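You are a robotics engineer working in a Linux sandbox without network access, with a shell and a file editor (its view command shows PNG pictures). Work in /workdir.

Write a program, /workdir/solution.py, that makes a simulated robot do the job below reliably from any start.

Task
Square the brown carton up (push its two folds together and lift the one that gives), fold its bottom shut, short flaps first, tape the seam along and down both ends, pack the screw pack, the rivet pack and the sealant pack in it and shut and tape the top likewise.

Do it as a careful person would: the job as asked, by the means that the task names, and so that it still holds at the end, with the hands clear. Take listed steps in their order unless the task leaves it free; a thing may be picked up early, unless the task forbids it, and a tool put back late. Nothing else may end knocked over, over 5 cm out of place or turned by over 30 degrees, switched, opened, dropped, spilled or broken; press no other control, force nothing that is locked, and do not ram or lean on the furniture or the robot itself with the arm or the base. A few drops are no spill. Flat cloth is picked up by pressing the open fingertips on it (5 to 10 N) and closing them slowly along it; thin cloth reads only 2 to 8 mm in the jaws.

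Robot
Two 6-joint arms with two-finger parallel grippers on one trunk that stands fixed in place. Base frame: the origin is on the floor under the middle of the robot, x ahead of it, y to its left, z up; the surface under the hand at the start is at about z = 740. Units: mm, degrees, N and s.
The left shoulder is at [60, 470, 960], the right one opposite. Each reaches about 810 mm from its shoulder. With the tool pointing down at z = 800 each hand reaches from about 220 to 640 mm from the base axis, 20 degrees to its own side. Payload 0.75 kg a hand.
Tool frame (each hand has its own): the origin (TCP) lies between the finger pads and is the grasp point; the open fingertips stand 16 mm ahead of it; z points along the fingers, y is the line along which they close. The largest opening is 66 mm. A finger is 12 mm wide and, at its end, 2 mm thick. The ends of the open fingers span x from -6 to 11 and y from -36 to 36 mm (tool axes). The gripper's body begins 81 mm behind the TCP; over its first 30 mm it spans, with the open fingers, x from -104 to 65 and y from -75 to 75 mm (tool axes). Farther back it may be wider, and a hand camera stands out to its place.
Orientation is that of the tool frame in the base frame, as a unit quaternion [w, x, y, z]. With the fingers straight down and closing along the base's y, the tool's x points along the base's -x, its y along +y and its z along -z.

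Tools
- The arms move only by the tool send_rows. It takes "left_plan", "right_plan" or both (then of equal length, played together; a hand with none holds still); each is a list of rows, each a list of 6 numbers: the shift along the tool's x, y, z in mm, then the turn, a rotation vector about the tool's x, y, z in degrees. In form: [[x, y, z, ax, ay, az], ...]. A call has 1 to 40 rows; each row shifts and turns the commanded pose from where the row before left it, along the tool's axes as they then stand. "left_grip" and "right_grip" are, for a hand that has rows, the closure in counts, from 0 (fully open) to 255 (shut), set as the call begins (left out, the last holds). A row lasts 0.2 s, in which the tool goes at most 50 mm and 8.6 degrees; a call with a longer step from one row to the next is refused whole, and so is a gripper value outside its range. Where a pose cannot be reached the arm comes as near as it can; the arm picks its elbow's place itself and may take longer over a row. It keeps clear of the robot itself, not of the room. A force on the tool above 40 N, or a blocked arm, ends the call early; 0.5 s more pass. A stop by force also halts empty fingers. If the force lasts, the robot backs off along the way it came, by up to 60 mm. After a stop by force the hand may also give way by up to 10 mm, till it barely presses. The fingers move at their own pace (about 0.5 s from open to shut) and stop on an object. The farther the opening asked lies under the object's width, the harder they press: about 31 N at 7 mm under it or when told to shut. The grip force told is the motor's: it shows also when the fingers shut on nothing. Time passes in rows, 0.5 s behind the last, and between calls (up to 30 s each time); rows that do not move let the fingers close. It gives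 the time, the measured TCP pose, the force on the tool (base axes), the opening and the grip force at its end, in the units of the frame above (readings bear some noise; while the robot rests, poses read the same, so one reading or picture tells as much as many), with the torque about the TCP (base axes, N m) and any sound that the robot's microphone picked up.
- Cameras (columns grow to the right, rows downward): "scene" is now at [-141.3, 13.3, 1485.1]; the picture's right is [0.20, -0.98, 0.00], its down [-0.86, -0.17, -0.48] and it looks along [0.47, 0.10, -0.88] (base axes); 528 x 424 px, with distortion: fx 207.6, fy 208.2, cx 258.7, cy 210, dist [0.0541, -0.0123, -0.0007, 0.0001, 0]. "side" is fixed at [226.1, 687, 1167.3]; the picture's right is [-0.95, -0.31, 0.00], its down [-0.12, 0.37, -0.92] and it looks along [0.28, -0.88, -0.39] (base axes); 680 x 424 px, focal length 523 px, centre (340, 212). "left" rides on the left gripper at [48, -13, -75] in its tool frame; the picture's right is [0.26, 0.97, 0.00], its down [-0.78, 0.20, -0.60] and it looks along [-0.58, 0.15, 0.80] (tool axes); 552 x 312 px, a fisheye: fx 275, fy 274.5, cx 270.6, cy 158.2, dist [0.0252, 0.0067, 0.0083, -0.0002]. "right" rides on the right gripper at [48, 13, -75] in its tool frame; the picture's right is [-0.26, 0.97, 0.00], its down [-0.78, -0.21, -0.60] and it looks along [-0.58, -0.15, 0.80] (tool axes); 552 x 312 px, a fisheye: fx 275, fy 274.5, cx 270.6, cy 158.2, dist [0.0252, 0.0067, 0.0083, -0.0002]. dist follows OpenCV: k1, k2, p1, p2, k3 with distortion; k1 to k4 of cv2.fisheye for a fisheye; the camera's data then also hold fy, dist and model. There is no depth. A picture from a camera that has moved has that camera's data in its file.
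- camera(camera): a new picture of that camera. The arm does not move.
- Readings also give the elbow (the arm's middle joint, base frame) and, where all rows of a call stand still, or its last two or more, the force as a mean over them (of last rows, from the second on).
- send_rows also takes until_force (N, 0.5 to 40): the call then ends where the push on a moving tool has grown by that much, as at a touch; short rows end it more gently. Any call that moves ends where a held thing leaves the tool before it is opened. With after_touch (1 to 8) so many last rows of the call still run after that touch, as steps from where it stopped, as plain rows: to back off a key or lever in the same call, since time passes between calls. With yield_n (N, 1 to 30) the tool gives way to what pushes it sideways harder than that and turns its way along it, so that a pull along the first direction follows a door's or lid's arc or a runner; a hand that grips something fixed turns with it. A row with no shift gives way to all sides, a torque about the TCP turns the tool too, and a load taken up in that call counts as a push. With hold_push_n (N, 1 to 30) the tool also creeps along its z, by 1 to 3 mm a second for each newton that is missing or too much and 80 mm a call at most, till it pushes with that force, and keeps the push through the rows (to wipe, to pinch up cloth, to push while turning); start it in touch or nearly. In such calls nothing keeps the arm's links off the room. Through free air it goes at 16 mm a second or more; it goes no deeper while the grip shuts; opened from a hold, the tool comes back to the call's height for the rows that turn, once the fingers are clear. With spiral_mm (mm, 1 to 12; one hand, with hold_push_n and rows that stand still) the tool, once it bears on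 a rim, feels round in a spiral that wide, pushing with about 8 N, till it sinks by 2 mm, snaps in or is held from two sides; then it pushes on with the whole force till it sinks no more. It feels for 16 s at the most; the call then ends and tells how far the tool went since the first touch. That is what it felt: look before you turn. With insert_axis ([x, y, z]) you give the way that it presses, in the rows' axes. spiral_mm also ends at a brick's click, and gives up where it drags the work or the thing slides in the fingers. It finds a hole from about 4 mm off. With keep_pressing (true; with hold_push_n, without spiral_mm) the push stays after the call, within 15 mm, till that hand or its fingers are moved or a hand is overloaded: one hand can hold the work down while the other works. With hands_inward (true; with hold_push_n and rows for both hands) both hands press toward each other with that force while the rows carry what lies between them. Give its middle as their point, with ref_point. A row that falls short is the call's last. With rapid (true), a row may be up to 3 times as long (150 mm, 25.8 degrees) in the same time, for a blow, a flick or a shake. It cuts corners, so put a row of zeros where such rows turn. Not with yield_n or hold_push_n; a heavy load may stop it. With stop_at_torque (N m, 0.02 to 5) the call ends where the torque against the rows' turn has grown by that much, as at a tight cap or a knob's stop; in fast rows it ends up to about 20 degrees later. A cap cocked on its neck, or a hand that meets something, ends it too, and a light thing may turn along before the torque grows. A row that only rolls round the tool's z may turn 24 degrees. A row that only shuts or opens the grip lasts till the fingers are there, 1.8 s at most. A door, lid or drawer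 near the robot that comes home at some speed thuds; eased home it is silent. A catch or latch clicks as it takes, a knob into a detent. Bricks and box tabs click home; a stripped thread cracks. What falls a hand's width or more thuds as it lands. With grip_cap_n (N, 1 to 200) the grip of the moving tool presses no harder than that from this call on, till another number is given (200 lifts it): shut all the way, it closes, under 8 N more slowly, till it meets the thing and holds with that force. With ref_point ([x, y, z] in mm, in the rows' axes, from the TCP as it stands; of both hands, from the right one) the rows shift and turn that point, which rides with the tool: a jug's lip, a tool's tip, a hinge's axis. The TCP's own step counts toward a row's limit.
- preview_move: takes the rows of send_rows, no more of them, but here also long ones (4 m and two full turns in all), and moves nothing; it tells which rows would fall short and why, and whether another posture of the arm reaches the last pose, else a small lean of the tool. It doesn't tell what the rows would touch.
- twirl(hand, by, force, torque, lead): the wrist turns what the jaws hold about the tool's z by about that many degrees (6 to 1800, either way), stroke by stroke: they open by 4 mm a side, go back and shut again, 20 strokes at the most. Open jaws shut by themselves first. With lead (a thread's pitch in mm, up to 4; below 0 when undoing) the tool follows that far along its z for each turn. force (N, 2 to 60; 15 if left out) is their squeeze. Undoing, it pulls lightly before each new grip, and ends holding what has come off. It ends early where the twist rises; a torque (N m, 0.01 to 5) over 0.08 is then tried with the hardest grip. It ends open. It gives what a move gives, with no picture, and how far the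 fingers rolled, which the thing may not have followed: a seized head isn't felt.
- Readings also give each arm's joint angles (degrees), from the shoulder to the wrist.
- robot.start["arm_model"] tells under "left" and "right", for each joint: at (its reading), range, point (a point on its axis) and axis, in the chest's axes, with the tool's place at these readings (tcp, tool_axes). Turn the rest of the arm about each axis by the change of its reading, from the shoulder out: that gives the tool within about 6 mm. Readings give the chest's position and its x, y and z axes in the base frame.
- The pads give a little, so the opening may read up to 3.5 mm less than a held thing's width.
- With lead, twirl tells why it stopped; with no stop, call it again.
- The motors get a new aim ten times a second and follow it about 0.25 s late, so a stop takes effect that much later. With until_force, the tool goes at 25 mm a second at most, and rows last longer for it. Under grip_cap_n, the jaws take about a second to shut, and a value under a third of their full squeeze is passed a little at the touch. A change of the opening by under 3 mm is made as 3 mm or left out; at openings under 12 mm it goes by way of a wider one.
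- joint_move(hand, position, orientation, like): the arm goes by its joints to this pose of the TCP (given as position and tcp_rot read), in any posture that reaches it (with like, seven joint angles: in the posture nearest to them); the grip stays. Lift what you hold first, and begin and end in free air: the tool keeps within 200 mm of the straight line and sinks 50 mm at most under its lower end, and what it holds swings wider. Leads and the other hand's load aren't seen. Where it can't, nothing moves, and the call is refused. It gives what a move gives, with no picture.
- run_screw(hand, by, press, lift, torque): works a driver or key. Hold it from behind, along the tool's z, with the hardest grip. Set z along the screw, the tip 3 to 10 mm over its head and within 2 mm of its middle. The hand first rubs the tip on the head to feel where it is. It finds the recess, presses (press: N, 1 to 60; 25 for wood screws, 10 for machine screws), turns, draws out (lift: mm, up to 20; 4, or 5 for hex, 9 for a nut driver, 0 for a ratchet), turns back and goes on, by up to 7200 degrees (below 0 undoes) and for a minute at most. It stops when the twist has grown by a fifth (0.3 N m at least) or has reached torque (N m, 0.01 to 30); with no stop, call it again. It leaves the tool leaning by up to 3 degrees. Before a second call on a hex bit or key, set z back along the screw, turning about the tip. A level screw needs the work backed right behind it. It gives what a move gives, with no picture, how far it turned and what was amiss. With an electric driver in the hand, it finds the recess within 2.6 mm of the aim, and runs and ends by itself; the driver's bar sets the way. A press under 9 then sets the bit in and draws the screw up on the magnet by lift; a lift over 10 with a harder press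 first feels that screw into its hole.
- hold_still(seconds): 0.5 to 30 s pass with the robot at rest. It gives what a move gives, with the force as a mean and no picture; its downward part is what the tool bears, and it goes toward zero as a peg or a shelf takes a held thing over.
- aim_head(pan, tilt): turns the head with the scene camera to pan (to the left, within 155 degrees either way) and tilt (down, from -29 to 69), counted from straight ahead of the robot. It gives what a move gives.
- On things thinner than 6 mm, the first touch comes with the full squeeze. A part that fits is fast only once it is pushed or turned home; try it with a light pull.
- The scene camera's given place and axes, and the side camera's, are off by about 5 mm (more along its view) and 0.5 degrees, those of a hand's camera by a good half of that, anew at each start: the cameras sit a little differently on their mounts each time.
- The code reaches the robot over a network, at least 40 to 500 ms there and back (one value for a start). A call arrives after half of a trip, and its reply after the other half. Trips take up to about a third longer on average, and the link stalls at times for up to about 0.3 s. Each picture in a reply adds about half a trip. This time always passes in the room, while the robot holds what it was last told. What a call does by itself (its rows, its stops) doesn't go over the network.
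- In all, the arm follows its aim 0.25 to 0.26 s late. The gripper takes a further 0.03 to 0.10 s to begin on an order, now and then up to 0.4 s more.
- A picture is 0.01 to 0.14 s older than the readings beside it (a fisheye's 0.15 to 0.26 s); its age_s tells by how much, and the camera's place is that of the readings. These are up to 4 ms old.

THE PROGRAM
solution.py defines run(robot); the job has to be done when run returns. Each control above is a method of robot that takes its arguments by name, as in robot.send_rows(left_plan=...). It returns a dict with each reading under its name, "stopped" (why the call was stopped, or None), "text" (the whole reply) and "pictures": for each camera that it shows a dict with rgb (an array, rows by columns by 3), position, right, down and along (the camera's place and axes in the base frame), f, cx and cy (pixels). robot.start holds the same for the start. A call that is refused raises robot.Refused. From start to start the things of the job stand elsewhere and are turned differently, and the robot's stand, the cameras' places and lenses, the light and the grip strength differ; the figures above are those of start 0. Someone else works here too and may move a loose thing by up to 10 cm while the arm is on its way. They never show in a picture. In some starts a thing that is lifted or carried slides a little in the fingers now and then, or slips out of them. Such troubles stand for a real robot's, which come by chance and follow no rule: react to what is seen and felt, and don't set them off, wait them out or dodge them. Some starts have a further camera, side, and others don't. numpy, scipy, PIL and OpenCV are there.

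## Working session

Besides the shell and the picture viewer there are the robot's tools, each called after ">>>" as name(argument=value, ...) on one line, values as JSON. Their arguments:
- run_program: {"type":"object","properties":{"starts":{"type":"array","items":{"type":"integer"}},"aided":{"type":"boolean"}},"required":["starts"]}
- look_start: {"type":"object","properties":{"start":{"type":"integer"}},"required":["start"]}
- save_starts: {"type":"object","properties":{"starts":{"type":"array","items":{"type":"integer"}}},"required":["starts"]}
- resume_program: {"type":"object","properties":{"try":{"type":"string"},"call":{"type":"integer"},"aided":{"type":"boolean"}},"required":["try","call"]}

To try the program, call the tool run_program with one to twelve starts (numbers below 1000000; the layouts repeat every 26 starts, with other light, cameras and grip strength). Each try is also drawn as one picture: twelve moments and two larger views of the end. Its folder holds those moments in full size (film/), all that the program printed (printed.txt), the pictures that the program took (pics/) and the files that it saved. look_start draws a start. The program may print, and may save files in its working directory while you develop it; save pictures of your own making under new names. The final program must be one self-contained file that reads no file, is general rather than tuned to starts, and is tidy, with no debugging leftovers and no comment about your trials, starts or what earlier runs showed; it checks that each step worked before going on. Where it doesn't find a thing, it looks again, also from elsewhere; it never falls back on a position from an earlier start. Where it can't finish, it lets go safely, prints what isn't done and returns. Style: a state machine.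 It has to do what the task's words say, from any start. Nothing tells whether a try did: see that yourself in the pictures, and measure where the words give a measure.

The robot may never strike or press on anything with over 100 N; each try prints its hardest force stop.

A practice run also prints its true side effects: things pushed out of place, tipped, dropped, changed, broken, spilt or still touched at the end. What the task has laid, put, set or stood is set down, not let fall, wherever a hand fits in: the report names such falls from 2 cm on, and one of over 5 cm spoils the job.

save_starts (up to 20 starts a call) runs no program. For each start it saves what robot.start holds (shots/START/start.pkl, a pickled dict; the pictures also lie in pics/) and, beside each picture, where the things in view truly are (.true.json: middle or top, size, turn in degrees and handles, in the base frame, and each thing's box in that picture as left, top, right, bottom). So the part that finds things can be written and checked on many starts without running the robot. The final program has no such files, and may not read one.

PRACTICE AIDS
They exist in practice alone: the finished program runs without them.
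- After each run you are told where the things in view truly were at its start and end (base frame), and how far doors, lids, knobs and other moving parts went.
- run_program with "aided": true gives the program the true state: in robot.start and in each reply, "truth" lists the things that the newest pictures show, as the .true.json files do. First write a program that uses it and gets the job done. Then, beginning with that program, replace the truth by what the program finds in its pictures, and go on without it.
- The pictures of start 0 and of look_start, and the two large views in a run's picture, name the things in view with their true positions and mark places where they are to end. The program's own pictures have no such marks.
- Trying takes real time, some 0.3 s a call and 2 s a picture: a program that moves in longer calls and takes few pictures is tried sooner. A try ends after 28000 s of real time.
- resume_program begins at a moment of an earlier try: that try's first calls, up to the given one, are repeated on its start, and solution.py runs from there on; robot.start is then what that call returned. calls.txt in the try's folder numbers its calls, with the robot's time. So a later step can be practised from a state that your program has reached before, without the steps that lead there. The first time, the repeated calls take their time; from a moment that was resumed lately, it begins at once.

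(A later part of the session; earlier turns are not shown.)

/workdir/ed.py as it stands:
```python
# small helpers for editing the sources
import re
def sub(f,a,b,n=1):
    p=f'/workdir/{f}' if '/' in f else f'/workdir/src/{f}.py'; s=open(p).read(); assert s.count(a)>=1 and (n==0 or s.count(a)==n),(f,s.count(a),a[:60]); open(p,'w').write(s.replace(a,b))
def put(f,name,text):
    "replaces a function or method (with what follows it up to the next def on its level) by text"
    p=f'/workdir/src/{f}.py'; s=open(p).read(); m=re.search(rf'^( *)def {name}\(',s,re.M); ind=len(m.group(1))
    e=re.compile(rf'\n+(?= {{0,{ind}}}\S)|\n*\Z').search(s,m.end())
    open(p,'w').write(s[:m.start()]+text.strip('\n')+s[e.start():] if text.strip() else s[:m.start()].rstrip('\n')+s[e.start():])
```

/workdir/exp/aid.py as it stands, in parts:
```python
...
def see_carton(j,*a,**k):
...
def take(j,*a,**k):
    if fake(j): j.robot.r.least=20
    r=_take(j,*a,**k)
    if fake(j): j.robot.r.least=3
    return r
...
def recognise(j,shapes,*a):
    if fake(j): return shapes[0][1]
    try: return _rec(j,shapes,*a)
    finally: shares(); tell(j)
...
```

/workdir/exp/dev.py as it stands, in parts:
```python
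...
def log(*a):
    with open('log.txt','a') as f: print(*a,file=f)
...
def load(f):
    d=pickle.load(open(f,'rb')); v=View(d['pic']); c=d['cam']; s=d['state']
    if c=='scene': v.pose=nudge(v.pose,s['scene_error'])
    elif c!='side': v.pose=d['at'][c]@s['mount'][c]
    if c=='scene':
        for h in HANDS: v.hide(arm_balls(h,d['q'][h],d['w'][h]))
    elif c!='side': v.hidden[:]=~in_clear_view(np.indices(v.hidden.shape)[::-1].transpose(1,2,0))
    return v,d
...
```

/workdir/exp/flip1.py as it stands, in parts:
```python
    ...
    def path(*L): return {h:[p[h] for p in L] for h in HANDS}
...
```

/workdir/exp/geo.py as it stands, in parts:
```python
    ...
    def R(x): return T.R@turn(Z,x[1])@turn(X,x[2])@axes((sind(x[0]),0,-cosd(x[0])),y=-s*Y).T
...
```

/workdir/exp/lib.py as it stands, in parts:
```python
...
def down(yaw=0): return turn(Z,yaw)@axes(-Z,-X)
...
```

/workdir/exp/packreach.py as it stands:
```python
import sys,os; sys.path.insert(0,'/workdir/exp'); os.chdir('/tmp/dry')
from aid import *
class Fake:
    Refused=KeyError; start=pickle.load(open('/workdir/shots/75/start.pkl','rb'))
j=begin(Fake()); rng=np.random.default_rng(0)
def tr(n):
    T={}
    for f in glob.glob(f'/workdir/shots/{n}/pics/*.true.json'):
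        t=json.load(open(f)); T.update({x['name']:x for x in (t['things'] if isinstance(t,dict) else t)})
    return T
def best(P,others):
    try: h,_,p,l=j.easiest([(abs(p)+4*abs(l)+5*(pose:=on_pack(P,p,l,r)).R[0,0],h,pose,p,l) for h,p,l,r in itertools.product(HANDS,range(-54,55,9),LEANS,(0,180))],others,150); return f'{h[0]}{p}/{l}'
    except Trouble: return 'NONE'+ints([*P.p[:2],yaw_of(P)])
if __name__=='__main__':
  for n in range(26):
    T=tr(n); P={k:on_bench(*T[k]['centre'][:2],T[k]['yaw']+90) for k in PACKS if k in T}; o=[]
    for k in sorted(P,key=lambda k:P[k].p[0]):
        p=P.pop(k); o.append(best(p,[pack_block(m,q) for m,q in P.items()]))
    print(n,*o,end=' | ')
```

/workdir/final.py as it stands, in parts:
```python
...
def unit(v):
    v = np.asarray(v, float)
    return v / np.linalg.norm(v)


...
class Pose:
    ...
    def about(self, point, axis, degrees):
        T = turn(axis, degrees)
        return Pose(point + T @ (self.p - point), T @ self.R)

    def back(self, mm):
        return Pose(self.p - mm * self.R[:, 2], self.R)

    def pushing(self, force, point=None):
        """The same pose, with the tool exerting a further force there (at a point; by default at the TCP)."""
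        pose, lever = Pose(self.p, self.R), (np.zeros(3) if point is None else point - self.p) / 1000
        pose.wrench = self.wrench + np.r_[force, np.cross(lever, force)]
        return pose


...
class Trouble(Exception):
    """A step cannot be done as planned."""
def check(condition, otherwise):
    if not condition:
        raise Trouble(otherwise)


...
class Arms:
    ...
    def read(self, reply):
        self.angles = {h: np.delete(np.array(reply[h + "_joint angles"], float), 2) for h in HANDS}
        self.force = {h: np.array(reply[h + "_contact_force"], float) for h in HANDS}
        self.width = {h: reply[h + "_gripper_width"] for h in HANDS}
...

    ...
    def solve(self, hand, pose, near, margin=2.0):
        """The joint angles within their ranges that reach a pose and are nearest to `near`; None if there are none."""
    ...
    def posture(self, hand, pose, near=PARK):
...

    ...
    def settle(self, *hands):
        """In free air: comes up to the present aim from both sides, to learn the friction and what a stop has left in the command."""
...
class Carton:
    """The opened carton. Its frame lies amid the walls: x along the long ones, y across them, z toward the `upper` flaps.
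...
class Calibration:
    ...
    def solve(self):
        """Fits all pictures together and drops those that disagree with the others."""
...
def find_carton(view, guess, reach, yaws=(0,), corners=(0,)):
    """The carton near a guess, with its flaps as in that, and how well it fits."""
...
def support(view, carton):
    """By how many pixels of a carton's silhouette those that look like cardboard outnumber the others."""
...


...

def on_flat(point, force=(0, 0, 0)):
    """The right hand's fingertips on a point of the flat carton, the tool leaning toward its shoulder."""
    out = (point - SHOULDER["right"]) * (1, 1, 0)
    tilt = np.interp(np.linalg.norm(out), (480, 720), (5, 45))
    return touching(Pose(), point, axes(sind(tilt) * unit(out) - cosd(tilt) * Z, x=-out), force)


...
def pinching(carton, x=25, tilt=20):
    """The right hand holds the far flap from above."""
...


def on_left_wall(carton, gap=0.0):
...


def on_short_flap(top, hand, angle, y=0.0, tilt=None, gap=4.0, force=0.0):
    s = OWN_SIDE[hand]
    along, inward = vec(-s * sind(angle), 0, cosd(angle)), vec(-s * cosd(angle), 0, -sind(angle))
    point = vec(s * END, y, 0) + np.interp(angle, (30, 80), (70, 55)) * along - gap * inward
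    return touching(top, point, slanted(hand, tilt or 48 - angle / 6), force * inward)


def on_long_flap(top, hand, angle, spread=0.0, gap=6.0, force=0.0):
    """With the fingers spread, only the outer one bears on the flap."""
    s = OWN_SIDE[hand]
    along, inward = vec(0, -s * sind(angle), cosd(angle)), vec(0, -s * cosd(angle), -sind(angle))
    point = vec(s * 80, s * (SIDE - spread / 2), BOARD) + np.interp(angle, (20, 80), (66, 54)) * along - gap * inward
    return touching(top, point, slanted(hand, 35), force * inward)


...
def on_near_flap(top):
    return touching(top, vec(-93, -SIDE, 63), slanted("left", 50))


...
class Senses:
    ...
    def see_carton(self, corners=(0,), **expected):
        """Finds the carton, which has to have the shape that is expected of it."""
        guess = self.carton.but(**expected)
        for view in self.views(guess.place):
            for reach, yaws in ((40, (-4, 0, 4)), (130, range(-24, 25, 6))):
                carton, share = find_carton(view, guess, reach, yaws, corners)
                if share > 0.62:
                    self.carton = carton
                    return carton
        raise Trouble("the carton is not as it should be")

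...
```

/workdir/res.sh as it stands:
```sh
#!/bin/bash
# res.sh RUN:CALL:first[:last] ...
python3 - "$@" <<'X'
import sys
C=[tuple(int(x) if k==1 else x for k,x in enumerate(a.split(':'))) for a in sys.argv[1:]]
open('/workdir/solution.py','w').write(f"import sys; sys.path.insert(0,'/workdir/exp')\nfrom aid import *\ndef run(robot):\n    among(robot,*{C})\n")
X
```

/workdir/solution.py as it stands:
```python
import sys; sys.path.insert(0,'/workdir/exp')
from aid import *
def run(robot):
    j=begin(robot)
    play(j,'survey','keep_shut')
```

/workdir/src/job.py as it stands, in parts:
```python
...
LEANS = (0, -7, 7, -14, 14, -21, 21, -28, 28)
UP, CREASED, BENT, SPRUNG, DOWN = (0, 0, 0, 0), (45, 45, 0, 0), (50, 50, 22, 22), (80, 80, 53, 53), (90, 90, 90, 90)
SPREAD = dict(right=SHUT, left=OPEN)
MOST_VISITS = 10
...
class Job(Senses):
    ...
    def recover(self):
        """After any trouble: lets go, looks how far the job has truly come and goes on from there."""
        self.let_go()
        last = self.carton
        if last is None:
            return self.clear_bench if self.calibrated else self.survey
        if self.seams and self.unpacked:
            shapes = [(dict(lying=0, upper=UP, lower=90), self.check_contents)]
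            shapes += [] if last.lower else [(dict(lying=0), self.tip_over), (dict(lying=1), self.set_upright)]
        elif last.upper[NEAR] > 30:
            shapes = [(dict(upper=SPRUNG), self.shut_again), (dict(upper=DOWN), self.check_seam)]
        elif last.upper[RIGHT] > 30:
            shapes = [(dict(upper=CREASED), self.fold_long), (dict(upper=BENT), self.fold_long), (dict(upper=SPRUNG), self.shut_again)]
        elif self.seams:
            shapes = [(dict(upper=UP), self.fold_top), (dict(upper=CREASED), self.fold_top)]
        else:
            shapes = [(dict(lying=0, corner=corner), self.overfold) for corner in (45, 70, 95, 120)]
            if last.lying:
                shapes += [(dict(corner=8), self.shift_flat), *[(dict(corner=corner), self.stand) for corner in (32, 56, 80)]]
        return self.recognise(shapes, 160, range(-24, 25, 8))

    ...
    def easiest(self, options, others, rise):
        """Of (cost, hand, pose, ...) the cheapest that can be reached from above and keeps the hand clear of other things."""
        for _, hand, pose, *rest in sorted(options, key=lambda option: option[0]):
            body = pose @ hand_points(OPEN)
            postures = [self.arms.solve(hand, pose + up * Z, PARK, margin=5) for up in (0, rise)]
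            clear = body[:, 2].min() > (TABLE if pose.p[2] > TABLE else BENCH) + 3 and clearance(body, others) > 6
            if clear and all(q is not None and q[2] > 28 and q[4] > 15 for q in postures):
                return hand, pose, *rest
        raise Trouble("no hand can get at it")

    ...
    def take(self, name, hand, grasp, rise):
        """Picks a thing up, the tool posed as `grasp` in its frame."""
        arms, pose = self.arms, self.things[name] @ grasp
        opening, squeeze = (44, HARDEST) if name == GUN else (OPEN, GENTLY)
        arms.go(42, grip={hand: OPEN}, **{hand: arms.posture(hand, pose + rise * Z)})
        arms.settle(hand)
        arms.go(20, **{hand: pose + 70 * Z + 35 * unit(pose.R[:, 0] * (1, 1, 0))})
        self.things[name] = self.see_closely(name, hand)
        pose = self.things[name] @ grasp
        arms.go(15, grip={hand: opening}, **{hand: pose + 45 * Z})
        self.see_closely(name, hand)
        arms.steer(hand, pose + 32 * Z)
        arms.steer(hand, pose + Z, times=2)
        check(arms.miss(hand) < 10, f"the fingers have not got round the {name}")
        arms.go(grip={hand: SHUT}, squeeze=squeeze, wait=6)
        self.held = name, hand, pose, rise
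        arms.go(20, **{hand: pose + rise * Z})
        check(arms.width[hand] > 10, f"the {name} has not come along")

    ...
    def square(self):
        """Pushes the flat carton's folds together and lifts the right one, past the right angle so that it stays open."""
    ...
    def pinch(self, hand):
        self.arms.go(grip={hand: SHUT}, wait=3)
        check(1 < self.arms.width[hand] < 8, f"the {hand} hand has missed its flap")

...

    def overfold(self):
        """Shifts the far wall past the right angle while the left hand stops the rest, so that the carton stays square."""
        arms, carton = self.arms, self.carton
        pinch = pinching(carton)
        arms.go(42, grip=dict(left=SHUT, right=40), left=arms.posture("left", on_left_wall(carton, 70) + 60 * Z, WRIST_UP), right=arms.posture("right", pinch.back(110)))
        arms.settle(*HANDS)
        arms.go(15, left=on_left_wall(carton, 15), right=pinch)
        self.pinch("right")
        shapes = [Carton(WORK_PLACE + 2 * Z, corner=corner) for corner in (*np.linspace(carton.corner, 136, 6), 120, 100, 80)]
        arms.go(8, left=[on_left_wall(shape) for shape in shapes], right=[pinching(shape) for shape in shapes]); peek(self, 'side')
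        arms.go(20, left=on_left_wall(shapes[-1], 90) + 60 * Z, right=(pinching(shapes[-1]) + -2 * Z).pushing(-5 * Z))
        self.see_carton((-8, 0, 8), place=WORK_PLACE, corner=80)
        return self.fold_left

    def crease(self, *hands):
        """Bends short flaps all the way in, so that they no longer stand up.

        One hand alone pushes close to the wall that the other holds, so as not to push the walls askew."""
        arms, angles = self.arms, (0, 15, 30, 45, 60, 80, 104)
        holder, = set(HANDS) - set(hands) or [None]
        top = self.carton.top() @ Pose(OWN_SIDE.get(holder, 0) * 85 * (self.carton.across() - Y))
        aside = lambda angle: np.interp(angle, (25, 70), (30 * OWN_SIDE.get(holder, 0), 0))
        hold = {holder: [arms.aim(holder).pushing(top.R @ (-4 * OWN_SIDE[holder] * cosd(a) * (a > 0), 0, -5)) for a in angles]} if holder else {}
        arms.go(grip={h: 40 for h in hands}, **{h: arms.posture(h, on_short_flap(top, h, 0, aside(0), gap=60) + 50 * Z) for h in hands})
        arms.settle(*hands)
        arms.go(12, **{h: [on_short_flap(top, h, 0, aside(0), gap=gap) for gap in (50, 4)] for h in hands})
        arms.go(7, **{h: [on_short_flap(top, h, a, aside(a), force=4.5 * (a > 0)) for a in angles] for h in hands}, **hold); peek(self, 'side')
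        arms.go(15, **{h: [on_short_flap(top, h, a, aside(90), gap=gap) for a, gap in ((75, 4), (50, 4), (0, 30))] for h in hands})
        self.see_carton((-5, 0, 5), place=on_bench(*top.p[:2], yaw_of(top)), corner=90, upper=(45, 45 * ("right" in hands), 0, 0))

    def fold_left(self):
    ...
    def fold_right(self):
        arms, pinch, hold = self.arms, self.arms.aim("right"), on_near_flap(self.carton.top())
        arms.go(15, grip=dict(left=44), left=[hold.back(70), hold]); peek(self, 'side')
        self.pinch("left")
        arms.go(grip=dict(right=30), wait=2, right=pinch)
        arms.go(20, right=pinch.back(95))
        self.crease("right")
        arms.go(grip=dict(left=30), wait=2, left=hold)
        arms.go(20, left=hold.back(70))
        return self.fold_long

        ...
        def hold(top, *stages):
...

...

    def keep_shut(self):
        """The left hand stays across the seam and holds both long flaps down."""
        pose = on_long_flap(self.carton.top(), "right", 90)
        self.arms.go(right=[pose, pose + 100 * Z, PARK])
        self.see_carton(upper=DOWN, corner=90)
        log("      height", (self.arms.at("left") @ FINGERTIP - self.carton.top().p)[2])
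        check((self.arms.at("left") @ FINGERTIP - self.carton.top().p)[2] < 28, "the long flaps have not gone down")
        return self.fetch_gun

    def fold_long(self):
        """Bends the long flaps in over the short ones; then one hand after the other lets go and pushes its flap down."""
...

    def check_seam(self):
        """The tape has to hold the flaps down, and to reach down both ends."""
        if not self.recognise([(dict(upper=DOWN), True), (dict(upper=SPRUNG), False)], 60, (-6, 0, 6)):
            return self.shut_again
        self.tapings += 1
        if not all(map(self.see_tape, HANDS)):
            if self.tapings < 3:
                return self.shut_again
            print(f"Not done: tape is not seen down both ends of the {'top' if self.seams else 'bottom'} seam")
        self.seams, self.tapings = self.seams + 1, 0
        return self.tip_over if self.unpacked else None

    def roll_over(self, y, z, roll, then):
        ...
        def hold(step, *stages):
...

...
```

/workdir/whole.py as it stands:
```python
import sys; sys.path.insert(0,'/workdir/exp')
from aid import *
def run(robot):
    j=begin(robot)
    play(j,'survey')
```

```bash
cd /workdir && python - <<'EOF'
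from ed import *
sub('flaps','np.interp(angle, (30, 80), (70, 55))','np.interp(angle, (45, 90), (73, 56))')
sub('flaps','point = vec(s * 80, s * (SIDE - spread / 2), BOARD)','point = vec(s * 50 - 30, s * (SIDE - spread / 2), BOARD)')
sub('flaps','vec(-93, -SIDE, 63)','vec(-91, -SIDE, 60)')
sub('flaps','''def on_flat(''','''def before_taking(pose):
    """From here the hand's camera sees what the tool is to take."""
    return pose + 70 * Z + 35 * unit(pose.R[:, 0] * (1, 1, 0))


def on_flat(''')
sub('job','pose + 70 * Z + 35 * unit(pose.R[:, 0] * (1, 1, 0))','before_taking(pose)')
sub('job','''            postures = [self.arms.solve(hand, pose + up * Z, PARK, margin=5) for up in (0, rise)]
''','''            joints = [self.arms.solve(hand, tool, PARK, margin=5) for tool in (pose, pose + rise * Z, before_taking(pose))]
''')
sub('job','q[2] > 28 and q[4] > 15 for q in postures','q[2] > 26 and q[4] > 15 for q in joints')
sub('job','np.interp(angle, (25, 70), (30 * OWN_SIDE.get(holder, 0), 0))','np.interp(angle, (35, 75), (26 * OWN_SIDE.get(holder, 0), 0))')
sub('job','arms.go(grip={h: 40 for h in hands}, **{h: arms.posture(h, on_short_flap','arms.go(grip={h: 52 for h in hands}, **{h: arms.posture(h, on_short_flap')
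sub('job','''corner=90, upper=(45, 45 * ("right" in hands), 0, 0))
''','''corner=90, upper=(45, 45 * ("right" in hands), 0, 0))
''')
sub('job','grip=dict(left=44), left=[hold.back(70), hold]','grip=dict(left=56), left=[hold.back(70), hold]')
sub('job','check(1 < self.arms.width[hand] < 8','check(0.7 < self.arms.width[hand] < 8')
put('job','overfold','''    def overfold(self):
        """Shifts the far wall past the right angle while the left hand stops the rest, so that the carton stays square."""
        arms, carton = self.arms, self.carton
        pinch = pinching(carton)
        above = pinch.back(110).about(pinch.back(95).p, carton.place.R[:, 0], 15)
        arms.go(42, grip=dict(left=SHUT, right=50), left=arms.posture("left", on_left_wall(carton, 70) + 60 * Z, WRIST_UP), right=arms.posture("right", above))
        arms.settle(*HANDS)
        arms.go(15, left=on_left_wall(carton, 15), right=pinch)
        self.pinch("right")
        corners = (*np.linspace(carton.corner, 136, 6), 120, 100, 80) if carton.corner < 78 else (80,)
        shapes = [Carton(WORK_PLACE + 2 * Z, corner=corner) for corner in corners]
        arms.go(8, left=[on_left_wall(shape) for shape in shapes], right=[pinching(shape) for shape in shapes])
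        arms.go(20, left=on_left_wall(shapes[-1], 90) + 60 * Z, right=(pinching(shapes[-1]) + -2 * Z).pushing(-5 * Z))
        self.see_carton((-8, 0, 8), place=WORK_PLACE, corner=80)
        return self.fold_left
''')
sub('senses','''                if share > 0.62:
                    self.carton = carton
                    return carton''','''                if share > 0.62 and abs(carton.corner - guess.corner) < max(corners) + 12:
                    self.carton = carton
                    return carton''')
put('job','keep_shut','''    def keep_shut(self):
        """The left hand stays across the seam and holds both long flaps down."""
        pose = on_long_flap(self.carton.top(), "right", 90)
        self.arms.go(right=[pose, pose + 100 * Z, PARK])
        far_down = self.recognise([(dict(upper=DOWN), True), (dict(upper=(90, 90, 90, 25)), False)], 60, (-16, -8, 0, 8))
        log("      height", (self.arms.at("left") @ FINGERTIP - self.carton.top().p)[2])
        check(far_down and (self.arms.at("left") @ FINGERTIP - self.carton.top().p)[2] < 28, "the long flaps have not gone down")
        self.see_carton(corner=90)
        return self.fetch_gun
''')
sub('job','''UP, CREASED, BENT, SPRUNG, DOWN = (0, 0, 0, 0), (45, 45, 0, 0), (50, 50, 22, 22), (80, 80, 53, 53), (90, 90, 90, 90)
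''','''UP, CREASED, SPRUNG, DOWN = (0, 0, 0, 0), (45, 45, 0, 0), (80, 80, 53, 53), (90, 90, 90, 90)
BENT = (70, 70, 22, 22), (80, 80, 53, 22), (80, 80, 22, 53)
''')
sub('job','''        elif last.upper[NEAR] > 30:
            shapes = [(dict(upper=SPRUNG), self.shut_again), (dict(upper=DOWN), self.check_seam)]
        elif last.upper[RIGHT] > 30:
            shapes = [(dict(upper=CREASED), self.fold_long), (dict(upper=BENT), self.fold_long), (dict(upper=SPRUNG), self.shut_again)]
''','''        elif last.upper[FAR] > 30:
            shapes = [(dict(upper=SPRUNG), self.shut_again), (dict(upper=DOWN), self.check_seam)]
        elif last.upper[RIGHT] > 30:
            shapes = [*[(dict(upper=upper), self.fold_long) for upper in (CREASED, *BENT)], (dict(upper=SPRUNG), self.shut_again)]
''')
EOF
cat > /tmp/t.py <<'EOF'
import sys,re; sys.path.insert(0,'/workdir/exp')
from aid import *
for r in sorted(glob.glob('/workdir/runs/09[04]*')):
    L=open(r+'/log.txt').read()
    for m in list(re.finditer(r'-- keep_shut\n.*\n\s+truth@(\d+)',L))[:2]:
        v,d=load(f'{r}/p{int(m[1]):03d}_scene.pkl'); c=d['state']['carton']; o=[]
        for u in (DOWN,(90,90,90,25)):
            k,s=find_carton(v,c.but(upper=u),60,(-16,-8,0,8),(-6,6)); o.append(support(v,k)*(1+s))
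        print(r[-2:],f'{o[0]/o[1]:.2f}',end='; ')
EOF
python /tmp/t.py; echo; ./res.sh 094_start48:$(grep "after stand" runs/094_start48/log.txt | cut -d' ' -f3):overfold:keep_shut; ./dry.py | tail -12 | cut -c1-160; timeout 500 python exp/packreach.py | tail -30 | grep -i "no hand\|None\|fail" | head
```

```text
26 1.04; 26 1.05; 27 1.17; 27 1.23; 28 1.06; 28 1.13; 32 1.12; 32 1.15; 36 1.00; 36 1.14; 37 1.17; 37 1.20; 20 1.16; 23 1.17; 30 1.17; 40 1.19; 42 1.00; 43 1.13; 44 1.17; 45 1.10; 46 0.94; 47 1.07; 48 0.81; 
dry ok, time 98
```

```bash
cd /workdir && python - <<'EOF'
from ed import *
put('job','keep_shut','''    def keep_shut(self):
        """The left hand stays across the seam and holds both long flaps down."""
        pose, tips = on_long_flap(self.carton.top(), "right", 90), [self.arms.at(h) @ FINGERTIP for h in HANDS]
        self.arms.go(right=[pose, pose + 100 * Z, PARK])
        tips = self.see_carton(upper=DOWN, corner=90).top().inv() @ tips
        log("      tips", *map(ints, tips))
        if np.abs(tips[:, 1]).max() > SIDE - 20 or tips[:, 2].max() > 28:
            self.carton = self.carton.but(upper=CREASED)
            raise Trouble("the long flaps have not gone down")
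        return self.fetch_gun
''')
put('job','check_seam','''    def check_seam(self):
        """The tape has to hold the flaps down, and to reach down both ends."""
        held_down = self.recognise([(dict(upper=DOWN), True), (dict(upper=SPRUNG), False)], 60, (-6, 0, 6))
        self.tapings += 1
        if not all(map(self.see_tape, HANDS)):
            if self.tapings < 3 or not held_down:
                return self.shut_again
            print(f"Not done: tape is not seen down both ends of the {'top' if self.seams else 'bottom'} seam")
        self.see_carton(upper=DOWN, corner=90)
        self.seams, self.tapings = self.seams + 1, 0
        return self.tip_over if self.unpacked else None
''')
EOF
cat exp/packreach.py | head -30 | cut -c1-200; timeout 550 python exp/packreach.py 2>&1 | tail -4 | cut -c1-200
```

```text
import sys,os; sys.path.insert(0,'/workdir/exp'); os.chdir('/tmp/dry')
from aid import *
class Fake:
    Refused=KeyError; start=pickle.load(open('/workdir/shots/75/start.pkl','rb'))
j=begin(Fake()); rng=np.random.default_rng(0)
def tr(n):
    T={}
    for f in glob.glob(f'/workdir/shots/{n}/pics/*.true.json'):
        t=json.load(open(f)); T.update({x['name']:x for x in (t['things'] if isinstance(t,dict) else t)})
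    return T
def best(P,others):
    try: h,_,p,l=j.easiest([(abs(p)+4*abs(l)+5*(pose:=on_pack(P,p,l,r)).R[0,0],h,pose,p,l) for h,p,l,r in itertools.product(HANDS,range(-54,55,9),LEANS,(0,180))],others,150); return f'{h[0]}{p}/{l}'
    except Trouble: return 'NONE'+ints([*P.p[:2],yaw_of(P)])
if __name__=='__main__':
  for n in range(26):
    T=tr(n); P={k:on_bench(*T[k]['centre'][:2],T[k]['yaw']+90) for k in PACKS if k in T}; o=[]
    for k in sorted(P,key=lambda k:P[k].p[0]):
        p=P.pop(k); o.append(best(p,[pack_block(m,q) for m,q in P.items()]))
    print(n,*o,end=' | ')
0 l0/0 l0/0 l-18/0 | 1 l0/0 l0/0 l0/-21 | 2 l0/0 l-18/0 l0/0 | 3 l0/0 l0/0 l0/0 | 4 l0/0 l0/0 l0/0 | 5 l0/0 l0/0 l-9/0 | 6 r0/0 l0/0 r36/7 | 7 l0/0 l0/0 l-45/0 | 8 l0/0 l0/0 l9/0 | 9 l0/0 l0/0 r-18/0 
```

```bash
cd /workdir && timeout 550 python exp/packreach.py 2>&1 | grep -o "NONE[^]]*\]\| 25 .*"; ./res.sh 094_start48:$(grep "after stand" runs/094_start48/log.txt | cut -d' ' -f3):overfold; ./dry.py | tail -6 | cut -c1-160; cp whole.py solution.py
```

```text
 25 l0/0 l0/0 r-27/0 | 
t261 !! left table 13 lowest 777
t264 !! left table 4 lowest 768
t520 !! right table 12 lowest 842
dry ok, time 574
```

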